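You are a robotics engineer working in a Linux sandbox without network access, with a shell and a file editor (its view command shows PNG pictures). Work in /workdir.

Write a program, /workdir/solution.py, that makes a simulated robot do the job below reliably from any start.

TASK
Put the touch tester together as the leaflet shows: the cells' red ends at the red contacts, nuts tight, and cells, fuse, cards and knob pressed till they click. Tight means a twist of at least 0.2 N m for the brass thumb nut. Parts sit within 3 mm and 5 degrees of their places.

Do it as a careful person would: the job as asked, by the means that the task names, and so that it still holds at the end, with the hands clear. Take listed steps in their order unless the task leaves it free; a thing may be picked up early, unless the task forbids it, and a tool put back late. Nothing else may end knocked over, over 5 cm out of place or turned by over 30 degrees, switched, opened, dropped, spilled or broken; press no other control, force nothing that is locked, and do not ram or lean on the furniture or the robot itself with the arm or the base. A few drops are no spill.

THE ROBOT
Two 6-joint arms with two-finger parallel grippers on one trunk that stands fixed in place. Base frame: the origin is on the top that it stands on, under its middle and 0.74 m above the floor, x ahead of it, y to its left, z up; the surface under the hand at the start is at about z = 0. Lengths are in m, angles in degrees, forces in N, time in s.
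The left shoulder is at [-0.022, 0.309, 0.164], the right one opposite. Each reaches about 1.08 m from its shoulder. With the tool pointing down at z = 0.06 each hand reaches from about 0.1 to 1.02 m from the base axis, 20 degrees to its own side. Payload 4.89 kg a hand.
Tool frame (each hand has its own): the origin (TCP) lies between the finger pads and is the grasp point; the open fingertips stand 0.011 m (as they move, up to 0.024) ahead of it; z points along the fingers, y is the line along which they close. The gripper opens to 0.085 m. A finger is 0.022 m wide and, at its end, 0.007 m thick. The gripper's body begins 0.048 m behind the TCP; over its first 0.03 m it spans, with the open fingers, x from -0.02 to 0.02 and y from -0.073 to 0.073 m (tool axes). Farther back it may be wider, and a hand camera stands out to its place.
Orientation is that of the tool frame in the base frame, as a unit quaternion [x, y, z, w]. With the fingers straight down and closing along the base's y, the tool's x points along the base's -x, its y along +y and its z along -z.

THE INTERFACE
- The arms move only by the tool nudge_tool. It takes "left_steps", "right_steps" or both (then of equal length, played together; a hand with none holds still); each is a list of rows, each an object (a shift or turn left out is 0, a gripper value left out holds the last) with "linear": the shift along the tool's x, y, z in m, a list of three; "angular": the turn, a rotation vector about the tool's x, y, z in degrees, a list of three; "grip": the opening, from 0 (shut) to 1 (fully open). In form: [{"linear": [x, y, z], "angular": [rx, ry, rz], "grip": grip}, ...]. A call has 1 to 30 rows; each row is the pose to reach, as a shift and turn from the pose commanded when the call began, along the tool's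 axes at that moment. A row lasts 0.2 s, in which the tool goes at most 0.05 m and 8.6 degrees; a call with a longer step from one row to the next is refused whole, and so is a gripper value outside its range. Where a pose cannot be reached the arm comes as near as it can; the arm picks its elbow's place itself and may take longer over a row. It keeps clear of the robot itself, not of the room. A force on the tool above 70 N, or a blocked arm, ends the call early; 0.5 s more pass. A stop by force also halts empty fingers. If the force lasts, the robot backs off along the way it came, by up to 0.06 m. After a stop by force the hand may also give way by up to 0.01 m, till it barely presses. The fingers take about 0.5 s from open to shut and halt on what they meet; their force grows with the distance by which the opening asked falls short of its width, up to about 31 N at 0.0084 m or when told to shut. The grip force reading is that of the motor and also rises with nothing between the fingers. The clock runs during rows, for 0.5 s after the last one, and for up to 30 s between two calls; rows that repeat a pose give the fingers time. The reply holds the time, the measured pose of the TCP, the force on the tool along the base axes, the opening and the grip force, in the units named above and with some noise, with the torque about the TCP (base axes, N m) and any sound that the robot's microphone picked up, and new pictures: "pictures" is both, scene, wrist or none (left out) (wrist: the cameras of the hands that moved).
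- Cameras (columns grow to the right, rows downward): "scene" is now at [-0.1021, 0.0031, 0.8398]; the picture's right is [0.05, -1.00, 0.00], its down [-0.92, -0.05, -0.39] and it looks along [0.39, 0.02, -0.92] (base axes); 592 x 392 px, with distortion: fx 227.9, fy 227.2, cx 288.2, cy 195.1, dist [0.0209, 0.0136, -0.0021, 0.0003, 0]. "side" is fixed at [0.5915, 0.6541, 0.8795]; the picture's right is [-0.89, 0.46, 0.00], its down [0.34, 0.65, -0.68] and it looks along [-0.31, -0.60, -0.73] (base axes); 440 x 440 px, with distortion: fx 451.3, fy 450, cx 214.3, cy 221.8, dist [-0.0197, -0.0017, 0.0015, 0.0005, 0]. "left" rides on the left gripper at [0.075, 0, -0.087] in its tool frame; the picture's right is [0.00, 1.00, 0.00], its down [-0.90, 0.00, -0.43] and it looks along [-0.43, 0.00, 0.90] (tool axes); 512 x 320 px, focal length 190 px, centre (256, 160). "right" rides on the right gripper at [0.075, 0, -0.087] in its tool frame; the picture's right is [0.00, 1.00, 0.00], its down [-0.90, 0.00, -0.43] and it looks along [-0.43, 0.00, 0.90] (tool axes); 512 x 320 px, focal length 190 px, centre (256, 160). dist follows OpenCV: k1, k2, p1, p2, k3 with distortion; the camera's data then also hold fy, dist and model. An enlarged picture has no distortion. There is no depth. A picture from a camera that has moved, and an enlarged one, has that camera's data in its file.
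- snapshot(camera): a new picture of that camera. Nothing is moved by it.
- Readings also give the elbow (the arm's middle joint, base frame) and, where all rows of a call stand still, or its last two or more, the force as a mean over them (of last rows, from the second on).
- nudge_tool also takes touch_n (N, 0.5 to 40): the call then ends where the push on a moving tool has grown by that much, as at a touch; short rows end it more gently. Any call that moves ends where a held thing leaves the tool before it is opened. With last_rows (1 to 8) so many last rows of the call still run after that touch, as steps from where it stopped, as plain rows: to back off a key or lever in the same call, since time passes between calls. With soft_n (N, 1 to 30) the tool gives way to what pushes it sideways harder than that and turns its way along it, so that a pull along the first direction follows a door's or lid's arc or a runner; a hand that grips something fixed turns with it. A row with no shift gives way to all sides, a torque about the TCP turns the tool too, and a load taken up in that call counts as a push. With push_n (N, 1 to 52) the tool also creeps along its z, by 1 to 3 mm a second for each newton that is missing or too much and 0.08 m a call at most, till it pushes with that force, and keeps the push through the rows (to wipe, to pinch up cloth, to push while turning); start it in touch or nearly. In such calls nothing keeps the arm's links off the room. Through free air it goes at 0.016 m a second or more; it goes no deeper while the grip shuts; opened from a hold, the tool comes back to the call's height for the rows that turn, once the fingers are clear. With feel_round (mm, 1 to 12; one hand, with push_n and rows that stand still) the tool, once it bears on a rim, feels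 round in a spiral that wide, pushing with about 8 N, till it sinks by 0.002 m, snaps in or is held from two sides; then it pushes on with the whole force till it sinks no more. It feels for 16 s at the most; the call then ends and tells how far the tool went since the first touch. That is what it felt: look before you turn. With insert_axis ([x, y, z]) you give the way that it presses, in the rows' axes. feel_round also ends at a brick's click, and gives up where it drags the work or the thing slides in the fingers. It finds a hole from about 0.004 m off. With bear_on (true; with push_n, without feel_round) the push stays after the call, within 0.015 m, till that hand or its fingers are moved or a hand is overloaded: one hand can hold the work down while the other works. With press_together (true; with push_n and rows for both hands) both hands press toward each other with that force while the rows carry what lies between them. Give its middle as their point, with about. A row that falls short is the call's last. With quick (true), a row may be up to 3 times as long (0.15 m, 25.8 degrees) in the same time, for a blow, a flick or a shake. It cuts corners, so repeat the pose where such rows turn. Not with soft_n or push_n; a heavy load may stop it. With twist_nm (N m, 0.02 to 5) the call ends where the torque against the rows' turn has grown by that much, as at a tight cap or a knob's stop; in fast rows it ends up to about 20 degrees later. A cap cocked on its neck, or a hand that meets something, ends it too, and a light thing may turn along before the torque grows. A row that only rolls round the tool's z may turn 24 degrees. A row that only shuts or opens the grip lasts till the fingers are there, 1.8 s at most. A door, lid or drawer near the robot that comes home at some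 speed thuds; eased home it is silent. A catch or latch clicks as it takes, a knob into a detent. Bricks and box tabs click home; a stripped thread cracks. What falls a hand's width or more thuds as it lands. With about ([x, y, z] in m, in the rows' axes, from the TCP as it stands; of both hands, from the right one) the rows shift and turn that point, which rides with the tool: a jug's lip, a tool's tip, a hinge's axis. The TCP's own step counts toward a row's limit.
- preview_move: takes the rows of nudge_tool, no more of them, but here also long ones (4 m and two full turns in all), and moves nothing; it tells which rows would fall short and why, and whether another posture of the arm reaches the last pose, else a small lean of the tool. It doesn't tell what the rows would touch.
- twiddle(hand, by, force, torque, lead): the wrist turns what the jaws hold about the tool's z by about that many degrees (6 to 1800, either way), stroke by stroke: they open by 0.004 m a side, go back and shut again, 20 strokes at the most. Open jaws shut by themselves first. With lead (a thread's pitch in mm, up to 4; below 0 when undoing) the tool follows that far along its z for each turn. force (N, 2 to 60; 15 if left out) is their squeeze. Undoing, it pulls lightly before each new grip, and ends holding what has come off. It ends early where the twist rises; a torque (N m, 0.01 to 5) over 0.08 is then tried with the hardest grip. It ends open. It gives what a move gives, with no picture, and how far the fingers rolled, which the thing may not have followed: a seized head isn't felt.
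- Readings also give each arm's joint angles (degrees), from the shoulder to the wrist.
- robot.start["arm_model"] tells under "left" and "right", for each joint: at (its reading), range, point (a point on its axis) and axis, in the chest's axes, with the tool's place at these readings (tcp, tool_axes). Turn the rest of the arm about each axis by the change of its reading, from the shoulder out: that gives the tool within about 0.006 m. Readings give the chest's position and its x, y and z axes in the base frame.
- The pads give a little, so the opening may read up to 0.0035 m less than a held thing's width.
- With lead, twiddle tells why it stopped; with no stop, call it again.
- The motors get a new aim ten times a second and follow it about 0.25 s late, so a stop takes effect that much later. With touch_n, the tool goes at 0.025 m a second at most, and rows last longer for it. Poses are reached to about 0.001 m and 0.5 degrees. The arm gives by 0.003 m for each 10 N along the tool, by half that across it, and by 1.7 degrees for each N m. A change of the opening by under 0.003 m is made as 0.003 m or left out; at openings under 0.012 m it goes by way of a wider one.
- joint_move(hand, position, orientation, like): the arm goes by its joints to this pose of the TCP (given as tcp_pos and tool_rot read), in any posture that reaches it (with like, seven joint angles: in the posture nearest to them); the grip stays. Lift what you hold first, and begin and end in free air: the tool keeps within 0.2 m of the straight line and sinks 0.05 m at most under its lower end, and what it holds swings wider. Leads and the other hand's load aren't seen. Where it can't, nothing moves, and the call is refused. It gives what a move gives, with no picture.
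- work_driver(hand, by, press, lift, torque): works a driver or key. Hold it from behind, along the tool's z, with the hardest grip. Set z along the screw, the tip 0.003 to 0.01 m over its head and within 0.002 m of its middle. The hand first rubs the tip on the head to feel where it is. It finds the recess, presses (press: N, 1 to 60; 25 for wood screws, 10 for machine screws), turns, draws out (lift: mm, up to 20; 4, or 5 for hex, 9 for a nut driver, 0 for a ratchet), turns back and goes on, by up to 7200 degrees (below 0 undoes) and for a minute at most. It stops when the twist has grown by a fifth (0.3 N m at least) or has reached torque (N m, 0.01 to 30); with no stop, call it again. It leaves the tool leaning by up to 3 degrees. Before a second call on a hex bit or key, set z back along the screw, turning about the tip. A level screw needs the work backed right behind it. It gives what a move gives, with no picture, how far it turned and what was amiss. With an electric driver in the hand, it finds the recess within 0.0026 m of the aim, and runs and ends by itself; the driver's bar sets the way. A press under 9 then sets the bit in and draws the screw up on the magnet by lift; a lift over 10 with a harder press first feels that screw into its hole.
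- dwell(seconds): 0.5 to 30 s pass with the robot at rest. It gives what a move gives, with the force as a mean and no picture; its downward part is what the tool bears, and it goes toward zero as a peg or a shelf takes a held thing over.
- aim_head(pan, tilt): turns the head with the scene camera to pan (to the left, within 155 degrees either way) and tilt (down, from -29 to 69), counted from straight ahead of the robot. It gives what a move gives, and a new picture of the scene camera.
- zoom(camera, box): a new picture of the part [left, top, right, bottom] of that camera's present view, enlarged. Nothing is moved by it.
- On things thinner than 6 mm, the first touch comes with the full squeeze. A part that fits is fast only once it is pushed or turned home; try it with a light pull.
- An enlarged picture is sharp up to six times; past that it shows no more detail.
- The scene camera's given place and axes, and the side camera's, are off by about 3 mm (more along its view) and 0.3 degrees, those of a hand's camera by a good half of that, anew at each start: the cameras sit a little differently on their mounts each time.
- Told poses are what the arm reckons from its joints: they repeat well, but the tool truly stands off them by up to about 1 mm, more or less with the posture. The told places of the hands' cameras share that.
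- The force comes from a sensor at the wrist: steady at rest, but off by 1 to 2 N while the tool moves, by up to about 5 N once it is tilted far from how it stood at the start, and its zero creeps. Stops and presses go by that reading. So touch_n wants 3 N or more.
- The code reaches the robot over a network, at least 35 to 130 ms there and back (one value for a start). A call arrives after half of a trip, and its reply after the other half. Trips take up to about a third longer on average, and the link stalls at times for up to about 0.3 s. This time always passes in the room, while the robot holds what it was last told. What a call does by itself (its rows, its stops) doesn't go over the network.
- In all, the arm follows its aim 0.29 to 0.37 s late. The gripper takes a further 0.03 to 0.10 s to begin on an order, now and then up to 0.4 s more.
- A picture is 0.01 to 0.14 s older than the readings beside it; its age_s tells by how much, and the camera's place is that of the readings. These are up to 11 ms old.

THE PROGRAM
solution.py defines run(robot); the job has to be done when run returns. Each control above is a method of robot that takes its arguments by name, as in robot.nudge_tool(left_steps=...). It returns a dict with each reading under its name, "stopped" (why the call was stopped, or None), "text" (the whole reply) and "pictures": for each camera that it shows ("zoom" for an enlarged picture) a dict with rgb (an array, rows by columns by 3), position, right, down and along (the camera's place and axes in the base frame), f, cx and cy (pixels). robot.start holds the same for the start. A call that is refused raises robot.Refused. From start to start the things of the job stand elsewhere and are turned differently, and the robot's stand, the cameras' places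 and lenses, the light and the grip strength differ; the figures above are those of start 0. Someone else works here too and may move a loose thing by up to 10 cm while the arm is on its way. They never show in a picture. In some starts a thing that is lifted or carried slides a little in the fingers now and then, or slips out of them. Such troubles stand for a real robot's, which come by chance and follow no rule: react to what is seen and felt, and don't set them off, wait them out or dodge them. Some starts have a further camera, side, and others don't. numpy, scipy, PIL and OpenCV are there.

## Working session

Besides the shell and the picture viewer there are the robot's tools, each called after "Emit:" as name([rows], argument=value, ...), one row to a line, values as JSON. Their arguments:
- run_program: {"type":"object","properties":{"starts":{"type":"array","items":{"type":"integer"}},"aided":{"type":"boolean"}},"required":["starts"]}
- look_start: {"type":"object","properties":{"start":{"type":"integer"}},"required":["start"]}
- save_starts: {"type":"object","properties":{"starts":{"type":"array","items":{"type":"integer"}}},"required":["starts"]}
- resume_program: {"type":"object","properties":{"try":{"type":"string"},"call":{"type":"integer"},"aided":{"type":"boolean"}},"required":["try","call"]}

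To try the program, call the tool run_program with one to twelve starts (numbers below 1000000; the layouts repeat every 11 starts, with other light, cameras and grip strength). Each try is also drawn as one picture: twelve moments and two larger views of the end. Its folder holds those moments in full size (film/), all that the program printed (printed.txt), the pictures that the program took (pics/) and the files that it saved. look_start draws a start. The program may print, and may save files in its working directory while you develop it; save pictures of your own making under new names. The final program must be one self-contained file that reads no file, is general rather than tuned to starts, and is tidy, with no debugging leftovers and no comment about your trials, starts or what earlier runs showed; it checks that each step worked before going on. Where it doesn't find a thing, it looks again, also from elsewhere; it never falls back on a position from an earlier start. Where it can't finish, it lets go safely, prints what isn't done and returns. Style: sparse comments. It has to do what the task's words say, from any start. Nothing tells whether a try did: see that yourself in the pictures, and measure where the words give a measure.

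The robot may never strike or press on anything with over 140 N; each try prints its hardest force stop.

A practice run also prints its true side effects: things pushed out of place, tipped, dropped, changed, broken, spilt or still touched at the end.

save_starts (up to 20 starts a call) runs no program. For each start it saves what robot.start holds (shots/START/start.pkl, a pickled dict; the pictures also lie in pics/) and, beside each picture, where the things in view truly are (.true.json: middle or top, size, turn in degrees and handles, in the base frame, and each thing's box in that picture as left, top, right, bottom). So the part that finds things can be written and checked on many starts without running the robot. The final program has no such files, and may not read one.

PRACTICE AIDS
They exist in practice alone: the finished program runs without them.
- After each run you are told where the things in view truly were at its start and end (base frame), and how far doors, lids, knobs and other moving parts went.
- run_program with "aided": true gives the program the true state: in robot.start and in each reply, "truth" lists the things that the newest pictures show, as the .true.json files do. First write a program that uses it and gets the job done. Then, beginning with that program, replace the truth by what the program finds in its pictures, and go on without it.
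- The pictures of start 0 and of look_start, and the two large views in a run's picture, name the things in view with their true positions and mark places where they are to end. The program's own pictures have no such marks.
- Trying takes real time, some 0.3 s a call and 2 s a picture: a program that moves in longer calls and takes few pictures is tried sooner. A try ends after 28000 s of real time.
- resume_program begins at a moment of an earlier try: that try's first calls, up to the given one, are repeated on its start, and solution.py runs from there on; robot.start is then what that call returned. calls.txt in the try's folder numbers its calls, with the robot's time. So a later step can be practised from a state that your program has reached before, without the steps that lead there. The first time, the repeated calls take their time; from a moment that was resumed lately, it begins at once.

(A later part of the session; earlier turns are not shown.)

```bash
cd /workdir && cat src/h_job.py; for f in exp/dev.py exp/trace.py exp/rec.py exp/drop.py exp/full.py; do echo "#### $f"; cat $f; done
```

```text
# ---------------------------------------------------------------- the assembly

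STEPS = [("board", BOARD_SEAT), *[("cell", at(x, y, 21)) for x, y in CELL_BAYS], ("fuse", at(0, -52, 10)),
         ("cover", COVER_SEAT), *[("nut", at(x, y, DECK)) for x, y in STUDS],
         *[(colour + " card", at(x, 30, 20)) for colour, x in zip(CARD_COLOURS, SLOTS)], ("knob", at(*SHAFT, 41))]
ROUNDS = 12
TWIST = 0.3


class Job(Hands):
    def __init__(self, robot):
        super().__init__(robot)
        self.chassis = self.worker = None
        self.unsure, self.pending = False, list(STEPS)

    def members(self):
        return [self.chassis] + [thing for thing in self.room.things if thing.seat is not None]

    def face(self):
        """The part by which the tester is recognised."""
        return next((thing for thing in self.members() if thing.kind.name == "cover"), self.chassis)

    def move_tester(self, T):
        change = T @ inv(self.face().T)
        for thing in self.members():
            thing.T = change @ thing.T

    def planner(self, thing, seat):
        return Planner(self.arms, thing, self.chassis.T @ seat, self.tried)

    def fetch(self, thing, seat):
        """Returns the arm that holds the part ready, or None if it was laid down for a better grip."""
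        plans = self.planner(thing, seat).plans()
        if not plans:
            thing.doubts += 1
            raise Setback(f"the {thing.kind.name} cannot be gripped where it lies")
        plan = plans[0]
        self.take(plan.arm, thing, plan.grip, plan.take)
        if plan.staging:
            self.lay_down(plan.arm, itertools.chain([plan.put], self.planner(thing, seat).berths(plan.arm, plan.grip)))
            return None
        if plan.meeting:
            self.pass_on(plan.arm, plan.meeting)
            return plan.arm.other
        return plan.arm

    def regard(self, arm, thing, seat, *subjects):
        """A picture of a part's seat and the tester round it."""
        points = apply(self.chassis.T @ seat, thing.kind.shape.middle * (1, 1, 0) + ring(0, 0, thing.kind.reach + 0.035, 0, 8))
        return self.behold(arm, points, self.chassis, self.face(), *subjects)

    def register(self, views):
        """Sees exactly where the tester stands."""
        face = self.face()
        slack = (3, 3, 1.0 if len(views) > 1 else 0.05, 0.1, 0.1, 1)
        T, score = max((fit(views, face.kind.shape, face.T, slack, width) for width in (4, 9)), key=lambda f: f[1])
        if score < 0.35:
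            self.unsure = True
            raise Setback("the tester is no longer where it was")
        self.move_tester(T)

    def find_tester(self):
        face, rest = self.face(), [t for t in self.room.things if t not in self.members()]
        for _ in range(3):
            arm = self.nearer(face.middle)[0]
            views = self.close_views(arm, face.middle, 0.27, arm.overview)
            for mark, T in locate(views, face.kind, rest, lambda p: math.dist(p[:2], face.middle[:2]) < 0.25, 2)[:1]:
                if mark > 0.2:
                    self.move_tester(flat(T[:3, 3] * (1, 1, 0) + EZ * face.T[2, 3], heading(T[:3, 0])))
                    self.room.add(self.chassis, views)
                    self.unsure = False
                    return
            self.move_tester(self.search(face.kind, None, rest))
        raise Impasse("the tester cannot be made out")

    def aim_at(self, arm, way, seat):
        """Brings the load over the tester and looks past it at its seat."""
        thing, views = arm.load[0], []
        how, level = fitting(thing), frame(-EZ, way.T[:3, 0])
        for aside in (*how.asides, (0, 0)):
            spot = shifted(way.T, EZ * how.hover + level[:, :2] @ aside * MM)
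            if len(views) < 2 and arm.go(spot):
                still_held(arm)
                views.append(self.regard(arm, thing, seat))
        if not views:
            raise Setback(f"there is no way to the seat of the {thing.kind.name}")
        self.register(views)
        if thing.kind.name in PIN_ENDS:
            T, score = fit(views, PIN_ENDS[thing.kind.name], self.chassis.T @ seat, (1.5, 1.5, 0.5, 0, 0, 0), 5)
            return inv(self.chassis.T) @ T if score > 0.4 and gap(T, self.chassis.T @ seat)[0] < 2 * MM else seat
        return seat

    def insert(self, arm, place):
        """Lowers the load into its seat; False if it came down on something else."""
        thing = arm.load[0]
        how = fitting(thing)
        if not arm.go(shifted(place @ inv(arm.load[1]), EZ * how.hover)):
            raise Setback(f"there is no way to the seat of the {thing.kind.name}")
        arm.line(shifted(arm.aim, EZ * min(0.0, how.entry + 0.02 - how.hover)), 0.008, hold=1)
        self.gauge(arm)
        goal, arm.sounds = place @ inv(arm.load[1]), ""
        aim = arm.sink(goal, how.entry + np.array([0.014, 0.009, 0.004]))
        arm.line(shifted(aim, -EZ * 0.004), 0.0015, hold=1, touch_n=how.push)
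        if how.inside < arm.T[2, 3] - goal[2, 3] < how.entry + 0.004 and holds(arm, arm.grasp.width):
            arm.play([arm.aim] * 4, push_n=how.push + 2, feel_round=3, insert_axis=(-arm.aim[2, :3]).tolist())
        still_held(arm)
        if arm.T[2, 3] - goal[2, 3] > how.inside:
            arm.line(shifted(arm.aim, EZ * (goal[2, 3] + how.hover - arm.aim[2, 3])), 0.006)
            return False
        return True

    def deliver(self, arm, seat):
        """Puts the load into its seat and lets go, or else lays it down again."""
        thing = arm.load[0]
        self.use(arm)
        for _ in range(3):
            way = self.planner(thing, seat).put(arm, arm.grasp)
            if not way:
                break
            turn = pose(R=(inv(self.chassis.T @ seat) @ way.part)[:3, :3])
            exact = self.aim_at(arm, way, seat)
            if self.insert(arm, self.chassis.T @ exact @ turn):
                self.let_go(arm, way.opening)
                thing.seat, thing.T, thing.clicked = seat, self.chassis.T @ exact, "snap" in arm.sounds
                arm.line(shifted(arm.aim, EZ * 0.035), 0.008)
                self.worker = arm
                return thing
        self.lay_down(arm, self.planner(thing, seat).berths(arm, arm.grasp))
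        raise Setback(f"the {thing.kind.name} would not go into its seat")

    def observe(self, thing, views):
        """Where a part stands, as a pose in its seat's frame; None if it is not seen there."""
        kind = thing.kind
        screens = [[s for s in view.screens if s[1] is not thing.T] for view in views]
        if thing is not self.face():
            self.register(views)
        for view, others in zip(views, screens):
            view.screens = others + [(t.kind.shape, t.T) for t in {self.face()} - {thing}]
        seat, aside = self.chassis.T @ thing.seat, 2.0 if len(views) > 1 else 0.6
        T, score = max((refine(views, kind, shifted(seat, EZ * z), (aside, aside, 5, 2, 2, 5), 1.5 * MM)
                        for z in (0.0, fitting(thing).inside * 0.7)), key=lambda f: f[1])
        return inv(seat) @ T if score > 0.25 and shows(views, kind, T) else None

    def sits(self, thing, seat):
        """Whether a part stands in its seat, if not yet all the way down."""
        how, place = fitting(thing), inv(self.chassis.T @ seat) @ thing.T
        turned = min(gap(place, turn)[1] for turn in how.turns) if thing.kind.axis is None else \
            angle(place[:3, :3] @ thing.kind.axis, thing.kind.axis)
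        return np.linalg.norm(place[:2, 3]) < 3 * MM and -3 * MM < place[2, 3] < how.inside + 1 * MM and \
            turned < min(8, 200 * MM / thing.kind.reach)

    def doubt(self, thing):
        """Takes a part for loose again, to be looked at first."""
        thing.seat, thing.doubts = None, -2
        raise Setback(f"the {thing.kind.name} does not seem to sit in its seat")

    def press(self, thing):
        """Presses a part home with shut fingers until it has clicked."""
        how, name = fitting(thing), thing.kind.name
        options = [(way.cost + grip.cost + 30 * (arm is not self.worker), arm, shifted(way.T, -EZ * 2 * MM))
                   for grip in grips((EY, [-EZ], (0, 0, how.top / MM + 2), 0, 0, 0), tilts=(0, 15, -15, 28))
                   for arm in self.arms if (way := reach(arm, thing, grip, thing.T @ turns(EZ, range(0, 360, 15)), 0.04, True))]
        for _, arm, goal in sorted(options, key=lambda o: o[0])[:6]:
            self.use(arm).fingers(0)
            if arm.go(shifted(goal, EZ * 0.04), [goal]):
                break
        else:
            raise Setback(f"there is no way to press the {name}")
        self.worker, arm.sounds, goal = arm, "", inv(thing.T) @ goal
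        self.register([self.regard(arm, thing, thing.seat)])
        goal = thing.T @ goal
        aim = arm.sink(goal, (0.028, 0.02))

        def feel_top():
            arm.line(shifted(aim, -EZ * 0.005), 0.001, hold=1, touch_n=4)
            return arm.T[2, 3] - goal[2, 3]

        height = feel_top()
        standing = -3.5 * MM < height < how.inside + 3 * MM
        for firm in (False, True, True) if standing else ():
            arm.line(shifted(aim, -EZ * 0.016), 0.002, touch_n=40)
            if firm:
                arm.play([arm.aim] * 12, push_n=52)
            thing.clicked |= "snap" in arm.sounds
            arm.line(shifted(aim, EZ * (arm.T[2, 3] - goal[2, 3] + 0.006)), 0.005)
            height = feel_top()
            if thing.clicked and height < 1.8 * MM:
                break
        arm.line(shifted(aim, EZ * 0.04), 0.008)
        self.height = height
        if not standing or height < -3.5 * MM:
            self.doubt(thing)
        if height > 2.2 * MM:
            raise Setback(f"the {name} has not clicked home")

    def sweeps(self, thing):
        """Arms, upright tool poses on a nut's axis and the degrees that they can roll from there, the best first."""
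        centre = apply(self.chassis.T @ thing.seat, (0, 0, (4 + tip(25.4)) * MM))
        poses = pose(centre, DOWN) @ turns(EZ, range(0, 360, 15))
        options = []
        for arm in self.arms:
            q = arm.chain.solve(poses)
            if np.isfinite(q).all():
                gaps = np.minimum(arm.own_gaps(q, 40, None, arm.other.at_home) + 0.004,
                                  arm.room_gaps(q, 40, skip=self.members(), pads=False) - 0.008)
                gaps[~within_limits(q)] = -1
                for start, stroke in itertools.product(range(24), (10, 6, 3)):
                    window = np.arange(start - 3, start + stroke + 3) % 24
                    if gaps[window].min() > 0 and np.abs(np.diff(q[window, 5])).max() < 20:
                        worth = stroke + 100 * min(gaps[window].min(), 0.03) + 3 * (arm is self.worker)
                        options.append((worth - 0.002 * abs(q[window, 5].mean()), arm, poses[start], 15 * stroke))
        return [option[1:] for option in sorted(options, key=lambda o: -o[0])]

    def tighten(self, thing):
        """Runs a nut down its stud and tightens it."""
        for arm, start, stroke in self.sweeps(thing)[:8]:
            self.use(arm).fingers(36)
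            if arm.go(shifted(start, EZ * 0.035), [start]):
                break
        else:
            raise Setback("there is no room to turn the nut")
        self.worker, start, firm = arm, inv(self.chassis.T) @ start, False
        for _ in range(14 + 2400 // stroke * (stroke < 150)):
            views = []
            for roll in (min(stroke, 90), 0):
                arm.roll_to(shifted(self.chassis.T @ start, EZ * 0.035) @ pose(R=rot(EZ * roll)))
                views.append(self.regard(arm, thing, thing.seat))
            place = self.observe(thing, views)
            if place is None:
                self.doubt(thing)
            self.height = place[2, 3]
            if firm and place[2, 3] < 1.8 * MM:
                return
            goal = shifted(self.chassis.T @ start, self.chassis.T[:3, :3] @ np.clip(place[:3, 3], (-1, -1, 0), (1, 1, 0.007)))
            arm.line(arm.sink(goal, (0.025, 0.018)), 0.004, hold=1, touch_n=6)
            text = arm.call("twiddle", hand=arm.name, by=900 if stroke == 150 else stroke, torque=TWIST, lead=1.0)["text"]
            rolled = re.search(r"fingers rolled: *(-?[\d.]+)", text)
            firm = "rose to the torque" in text and rolled is not None and float(rolled[1]) < 30
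            arm.aim = arm.T.copy()
            arm.line(shifted(arm.aim, EZ * 0.03), 0.008, width=36)
        raise Setback("the nut has not come tight on the cover")

    def finish(self, thing):
        if fitting(thing).top:
            self.press(thing)
        elif thing.kind.name == "nut":
            self.tighten(thing)
        elif self.worker:
            place = self.observe(thing, [self.regard(self.worker, thing, thing.seat)])
            if place is None or np.linalg.norm(place[:3, 3]) > 2.8 * MM or gap(place, np.eye(4))[1] > 2.5:
                self.doubt(thing)

    def recover(self):
        """Notes what has left the fingers."""
        for arm in self.arms:
            arm.pause()
            if arm.load and not holds(arm, arm.grasp.width):
                thing, held = arm.load
                self.last_seen[thing.kind.name] = apply(arm.T @ held, thing.kind.shape.middle)
                arm.load = None

    def place(self, name, seat):
        """Gets a part into its seat and returns it; None if it has only been brought nearer to that."""
        arm = next((a for a in self.arms if a.load), None)
        if arm is None:
            thing = self.find(name)
            if self.sits(thing, seat):
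                thing.seat, thing.T, self.worker = seat, self.chassis.T @ seat, None
                return thing
            arm = self.fetch(thing, seat)
        return arm and self.deliver(arm, seat)

    def install(self, name, seat):
        self.tried.clear()
        for _ in range(ROUNDS):
            try:
                if self.unsure:
                    self.find_tester()
                thing = next((t for t in self.room.things if t.seat is seat), None) or self.place(name, seat)
                if thing:
                    return self.finish(thing)
            except Setback as setback:
                print(f"Trying again: {setback}.")
                self.recover()
        raise Impasse(f"the {name} could not be fitted")

    def assemble(self):
        self.prepare()
        self.survey()
        self.chassis = self.find("chassis")
        while self.pending:
            self.install(*self.pending[0])
            self.pending.pop(0)

    def withdraw(self):
        """Lets go of anything still held and takes both hands away."""
        self.recover()
        for arm in self.arms * 2:
            try:
                if arm.load:
                    self.lay_down(arm, self.planner(arm.load[0], np.eye(4)).berths(arm, arm.grasp))
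                self.park(arm)
            except Setback as setback:
                print(f"In leaving: {setback}.")
                self.recover()


def run(robot):
    job = Job(robot)
    try:
        job.assemble()
    except (Impasse, Setback, robot.Refused) as trouble:
        print(f"Stopped: {trouble}. Not fitted: {', '.join(name for name, _ in job.pending)}.")
    job.withdraw()
#### exp/dev.py


import pickle, os, time
class Spy:
    """dev wrapper: counts calls, optional echo"""
    def __init__(self, robot, first=0):
        self.r, self.n, self.echo, self.start, self.Refused, self.last = robot, first, False, robot.start, robot.Refused, robot.start
    def __getattr__(self, name):
        f = getattr(self.r, name)
        def g(**k):
            try: r = f(**k)
            except self.Refused as x:
                print('refused', name, x); raise
            self.n += 1
            if 'truth' in r: self.truth = r['truth']
            if name == 'preview_move':
                if 'every row is in reach' not in r['text']: print('preview:', r['text'][:160].replace('\n', ' '))
            elif name != 'zoom':
                self.last = r
                extra = [l for l in r['text'].split('\n') if not l.startswith(('t:', 'left_', 'right_', 'left joints', 'right joints', 'chest', 'head pan'))]
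                extra = [l for l in extra if 'as much as was asked' not in l]
                if extra and (self.echo or r['stopped']): print('  [%d]' % self.n, name, '|', ' / '.join(extra)[:500])
            return r
        return g
def save_state(b, name):
    st = dict(n=b.spy.n, room=(b.room.mat, b.room.wall, b.room.cartons, b.room.leaflet),
              things=[(t.kind.name, t.T, t.seat) for t in b.room.things],
              arms=[dict(correction=a.correction, mount=a.mount, mat=a.mat, aim=a.aim) for a in b.arms],
              extra={k: v for k, v in vars(b).items() if isinstance(v, (int, float))})
    pickle.dump(st, open(name + '.st', 'wb'))
    print('==', name, b.spy.n)
def load_state(cls, robot, path):
    st = pickle.load(open(path, 'rb')); spy = Spy(robot, st['n'])
    class R: pass
    base = pickle.load(open('/workdir/shots/0/start.pkl', 'rb'))
    spy.start = {**base, **{k: v for k, v in robot.start.items() if k not in ('pictures',)}}
    b = cls(spy); b.spy = spy
    b.room.mat, b.room.wall, b.room.cartons, b.room.leaflet = st['room']; b.room.chart([])
    for n, T, seat in st['things']:
        t = Thing(KINDS[n], T); t.seat = seat; b.room.add(t, [])
    for a, d in zip(b.arms, st['arms']):
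        vars(a).update(d)
        if gap(a.aim, a.T)[0] > 0.0015: a.aim = a.T.copy()
    vars(b).update(st['extra'])
    return b
def ps(T): return '%s %s' % ((T[:3, 3] * 1000).round(1), rotvec(T[:3, :3]).round(1))
TN={'cover':'tester cover','chassis':'touch tester chassis','board':'main board','cell':'cell','nut':'brass thumb nut','knob':'round knob','fuse':'fuse'}
def tr(b, name):
    return [((np.array(t['centre']) * 1000).round(1).tolist(), round(t.get('yaw', 0), 1), t.get('tilt')) for t in getattr(b.spy, 'truth', []) if t['name'] == TN.get(name, name.replace(' card', ' model card'))]
#### exp/trace.py

def rel(arm, goal): return '%s F %s' % (((arm.T[:3, 3] - goal[:3, 3]) * 1000).round(1), np.round(arm.force, 1))
def wrap(cls, name, after):
    f = getattr(cls, name)
    def g(self, *a, **k):
        pre = self.face().T.copy() if name == 'register' else None
        r = f(self, *a, **k); s = after(self, r, *a, **({'pre': pre} if pre is not None else {}))
        if s: print(s)
        return r
    setattr(cls, name, g)
def err(b, t):
    c = [np.array(x[0]) for x in tr(b, t.kind.name)]
    return min(((t.middle * 1000 - x).round(1) for x in c), key=np.linalg.norm) if c else '?'
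def _sink(self, r, goal, h): self.goal = goal
wrap(Arm, 'sink', _sink)
wrap(Job, 'inspect', lambda b, r, t, arm, *a: f' [{b.spy.n}] inspect {t.kind.name} {arm.name} {r} {ps(t.T)} err {err(b, t)}')
wrap(Job, 'search', lambda b, r, kind, *a: f' [{b.spy.n}] search {kind.name} {ps(r)}')
def _gauge(b, r, arm):
    t = arm.load[0]; t.T = arm.T @ arm.load[1]; c = apply(arm.load[1], arm.grasp.centre) - apply(inv(arm.grasp.T), arm.grasp.centre)
    return f' [{b.spy.n}] gauge {r:.2f} slide {(c * 1000).round(1)} {rotvec((arm.load[1] @ arm.grasp.T)[:3, :3]).round(1)} err {err(b, t)}'
wrap(Job, 'gauge', _gauge)
wrap(Job, 'take', lambda b, r, arm, t, grip, way: f' [{b.spy.n}] took {arm.name} w{grip.width}/{arm.width:.1f} lean {lean(way.T):.0f} c{way.cost:.0f}')
wrap(Job, 'lay_down', lambda b, r, arm, w: f' [{b.spy.n}] laid down at {(arm.T[:2, 3] * 1000).round()}')
wrap(Job, 'pass_on', lambda b, r, arm, g: f' [{b.spy.n}] passed w{arm.other.width:.1f}')
wrap(Job, 'register', lambda b, r, v, pre: gap(pre, b.face().T)[0] > 0.0009 and f' [{b.spy.n}] unit moved {ps(inv(pre) @ b.face().T)}')
wrap(Job, 'insert', lambda b, r, arm, place: f' [{b.spy.n}] insert {r} touch {arm.touch} end {rel(arm, arm.goal)} {arm.sounds}')
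wrap(Job, 'press', lambda b, r, t: f' [{b.spy.n}] pressed {b.worker.name} h {b.height * 1000:.1f} clicked {t.clicked}')
wrap(Job, 'observe', lambda b, r, t, v: f' [{b.spy.n}] observe {r is not None and ps(r)}')
def state(robot, path):
    b = load_state(Job, robot, path); b.chassis = [t for t in b.room.things if t.kind.name == 'chassis'][0]
    for t in b.room.things:
        if t.seat is not None: t.seat = min((s for n, s in STEPS if n == t.kind.name), key=lambda s: np.abs(s - t.seat).sum())
    return b
def steps(b, ks):
    for k in ks:
        print('##', k, STEPS[k][0]); b.install(*STEPS[k]); save_state(b, 's%d' % (k + 1))

_line = Arm.line
def line(self, goal, *a, **k):
    r = _line(self, goal, *a, **k)
    if k.get('touch_n') and hasattr(self, 'goal'): self.touch = rel(self, self.goal)
    return r
Arm.line = line
wrap(Job, 'aim_at', lambda b, r, arm, way, seat: r is not seat and f' [{b.spy.n}] pin at {ps(inv(seat) @ r)}')
_rec = Job.recover
def recover(b):
    _rec(b); print('   (touch', [getattr(a, 'touch', '') for a in b.arms], 'w', [round(a.width, 1) for a in b.arms], ')')
Job.recover = recover
#### exp/rec.py

import sys
EVENTS = []; DEPTH = [0]
def tagged(f, name):
    def g(w):
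        s = f(w); s.tag = (name, w); return s
    return g
gripper_shape, finger_shape = tagged(gripper_shape, 'gripper_shape'), tagged(finger_shape, 'finger_shape')
for _k, _v in list(globals().items()):
    if isinstance(_v, Shape): _v.tag = _k
for _k, _v in KINDS.items():
    if not hasattr(_v.standing, 'tag'): _v.standing.tag = 'KINDS["%s"].standing' % _k
for _k, _v in PIN_ENDS.items(): _v.tag = 'PIN_ENDS["%s"]' % _k
_picture = Arm.picture
def picture(self, *boxes):
    v = _picture(self, *boxes); n = self.robot.n
    v.calls, v.arm, v.width = list(range(n - len(boxes) + 1, n + 1)), self, self.width; return v
Arm.picture = picture
def pack(x):
    if isinstance(x, View): return dict(view=x.calls, T=x.T, tool=x.tool, bars=x.bars, mat=x.arm.mat, arm=x.arm.name, width=x.width, screens=pack(x.screens))
    if isinstance(x, Shape): return dict(shape=getattr(x, 'tag', None))
    if isinstance(x, Kind): return dict(kind=x.name)
    if isinstance(x, Thing): return dict(thing=x.kind.name, T=x.T.copy(), seat=x.seat)
    if isinstance(x, (list, tuple)): return [pack(y) for y in x]
    if isinstance(x, dict): return {k: pack(y) for k, y in x.items()}
    return None if callable(x) else x
def recorded(f):
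    def g(*a, **k):
        DEPTH[0] += 1
        try: r = f(*a, **k)
        finally: DEPTH[0] -= 1
        fr = sys._getframe(1)
        while fr.f_code.co_name.startswith('<'): fr = fr.f_back
        if not DEPTH[0] and fr.f_code.co_name != 'calibrate':
            spy = Job.me.spy
            EVENTS.append(dict(n=spy.n, by=fr.f_code.co_name, f=f.__name__, a=pack(a), k=pack(k), r=r,
                               truth=[(t['name'], t['centre'], t.get('yaw')) for t in getattr(spy, 'truth', [])]))
        return r
    return g
fit, refine, locate = recorded(fit), recorded(refine), recorded(locate)
#### exp/drop.py

DROPS = dict(rng=None, left=None, done=collections.Counter())
_close = Job.close_on
def close_on(self, arm, thing, grip):
    _close(self, arm, thing, grip); name = thing.kind.name.split()[-1]
    if DROPS['rng'] is None: DROPS['rng'] = np.random.default_rng(int(np.asarray(self.spy.start['pictures']['scene']['rgb']).sum()) + SALT)
    r = DROPS['rng']; DROPS['left'] = None
    if DROPS['done'][name] < 2 and r.random() < CHANCE.get(name, 0): DROPS['left'] = int(r.integers(6, 36)); DROPS['name'] = name
Job.close_on = close_on
_play = Arm.play
def play(self, poses, width=None, **o):
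    if not self.load or DROPS['left'] is None or o or width is not None: return _play(self, poses, width, **o)
    k = DROPS['left']
    if k >= len(poses) or k > 26: DROPS['left'] = max(0, k - len(poses)); return _play(self, poses, width, **o)
    DROPS['left'] = None; DROPS['done'][DROPS['name']] += 1
    part = (list(poses) + [poses[-1]] * 2)[:k + 2]; rows = self.rows(part)
    for row in rows[k:]: row['grip'] = min(1, (self.width + 9) / 85)
    self.call('nudge_tool', **{self.name + '_steps': rows}); self.aim = part[-1].copy()
    print('FORCED DROP', DROPS['name'], (self.T[:3, 3] * 1000).round()); self.fingers(0)
    return 'forced drop'
Arm.play = play
#### exp/full.py

_run = run; _init = Job.__init__; _install = Job.install
def __init__(self, robot): _init(self, robot); self.spy = robot; Job.me = self
Job.__init__ = __init__
def install(self, name, seat):
    k = len(STEPS) - len(self.pending); print('##', k, name); _install(self, name, seat); save_state(self, 's%d' % (k + 1))
Job.install = install
def run(robot):
    import io, contextlib, traceback
    spy = Spy(robot); spy.echo = True; t0 = time.time()
    class Log:
        f = open('log.txt', 'w'); short = []
        def write(s, x):
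            s.f.write(x); s.f.flush()
            if x.startswith(('Trying', 'Stopped', 'In leaving')): s.short.append(x[:110])
        def flush(s): pass
    with contextlib.redirect_stdout(Log()):
        try: _run(spy)
        except Exception: print('Stopped CRASH ' + traceback.format_exc()[-90:]); print(traceback.format_exc())
    pickle.dump(EVENTS, open('events.pkl', 'wb'))
    print('left', len(Job.me.pending), 'setbacks', len(Log.short), 'real', round(time.time() - t0), Log.short[-1:])
```

```bash
cd /workdir && ./build.sh exp/dev.py exp/trace.py exp/rec.py exp/full.py && python - <<'E'
import importlib.util
s=importlib.util.spec_from_file_location('s','solution.py'); m=importlib.util.module_from_spec(s); s.loader.exec_module(m); print('ok')
E
df -h /workdir | tail -1; du -sh runs; cat lg.py st.py ev.py pic.py
```

```text
2339 solution.py
ok
/dev/vda        252G  3.4G   78G   5% /
1.9G	runs
import sys,glob,re
# lg.py RUNPREFIX [context]  : setbacks per run
ctx=int(sys.argv[2]) if len(sys.argv)>2 else 1
for f in sorted(glob.glob(f'runs/{sys.argv[1]}*/log.txt')):
    L=[l.rstrip() for l in open(f)]; print('=====',f.split('/')[1]); step=''; last=None; shown=-1
    for i,l in enumerate(L):
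        if l.startswith('##'): step=l[3:]
        bad=l.startswith(('Trying','Stopped','In leaving','refused')) or 'insert False' in l or 'clicked False' in l or re.search(r'inspect .* False',l) or 'search' in l or 'thud' in l or 'crack' in l or 'hardest' in l
        if bad:
            for j in range(max(shown+1,i-ctx),i+1):
                t=re.sub(r'\s+',' ',L[j]).replace('hand would fall short: ','').replace('the arm would meet ','').replace('Trying again: ','!! ')
                t=re.sub(r'row [\d, ]+\(','(',t); t=re.sub(r'; no clear posture.*|; the commanded.*','',t)
                print(f'{step:>10s}|',t[:150])
            shown=i
import glob,re,sys,collections,numpy as np
np.set_printoptions(suppress=True,linewidth=200)
G=collections.defaultdict(list); I=collections.defaultdict(list)
def vec(s): return np.array([float(x) for x in s.split()])
for f in sorted(glob.glob(f'runs/{sys.argv[1]}*/log.txt')):
    for l in open(f):
        if l.startswith('##'): step=l.split()[-1]
        m=re.search(r'gauge (\S+) slide \[(.*?)\] \[(.*?)\]',l)
        if m: s=vec(m[2]); G[step].append((s@(-.62,0,.78),s@(.78,0,.62),vec(m[3])[1],float(m[1])))
        m=re.search(r'insert (\w+) touch \[(.*?)\].*end \[(.*?)\]',l)
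        if m and (np.abs(vec(m[2])-vec(m[3])).max()>0.3 or m[1]=='False'): I[step].append(f"{f.split('/')[1][4:]}:{m[1][0]} h{vec(m[2])[2]} ->{vec(m[3])}")
for k,v in G.items():
    v=np.array(v); print(k,len(v),'ray',np.percentile(v[:,0],[0,25,50,75,100]).round(1),'perp',np.percentile(v[:,1],[0,25,50,75,100]).round(1),'rot',np.percentile(v[:,2],[0,50,100]).round(1),'score',np.percentile(v[:,3],[0,50]).round(2))
for k,v in I.items(): print(k,v)
# ev.py RUN from to [cols scale] : overlays of the recorded fits between two calls -> v/m.png
exec(open('/workdir/exp/off.py').read())
run=sys.argv[1]; ims=[]; best={}
for e in events(run):
    if int(sys.argv[2])<=e['n']<=int(sys.argv[3]):
        r=e['r'] if e['f']!='locate' else (e['r'][0][::-1] if e['r'] else (None,0))
        key=(e['n'],e['by'],e['f'],str(e['a'][1]))
        if key not in best or r[1]>best[key][1][1]: best[key]=(e,r)
for key,(e,(T,s)) in best.items():
    a=args(run,e); shape=a[1].shape if isinstance(a[1],Kind) else a[1]
    print(*key,round(s,2),T is not None and ps(T))
    for v in a[0][:3]:
        im=overlay(v,[(shape,T)] if T is not None else []); im=cv2.resize(im,(512,320),interpolation=cv2.INTER_AREA) if im.shape[1]>512 else im
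        cv2.putText(im,f"{e['n']} {e['by']} {s:.2f}",(3,14),0,0.5,(255,255,0)); ims.append(im)
show(ims,int(sys.argv[4]) if len(sys.argv)>4 else 3,float(sys.argv[5]) if len(sys.argv)>5 else 1)
# pic.py RUN from to [cols scale gamma] : montage of the zoom pictures taken between two call numbers
import sys,glob
from mont import mont
run=glob.glob('/workdir/runs/'+sys.argv[1])[0]
calls=[l.split() for l in open(run+'/calls.txt')]
z=[int(c[0]) for c in calls if c[-1]=='zoom']
p=sorted(glob.glob(run+'/pics/*zoom.png'),key=lambda f:int(f.split('/')[-1].split('_')[0]))
fs=[(a,f) for a,f in zip(z,p) if int(sys.argv[2])<=a<=int(sys.argv[3])]
print([a for a,_ in fs]); a=sys.argv[4:]
mont([f for _,f in fs],'/workdir/v/m.png',int(a[0]) if a else 3,float(a[1]) if len(a)>1 else 0.8,float(a[2]) if len(a)>2 else 0.8)
```

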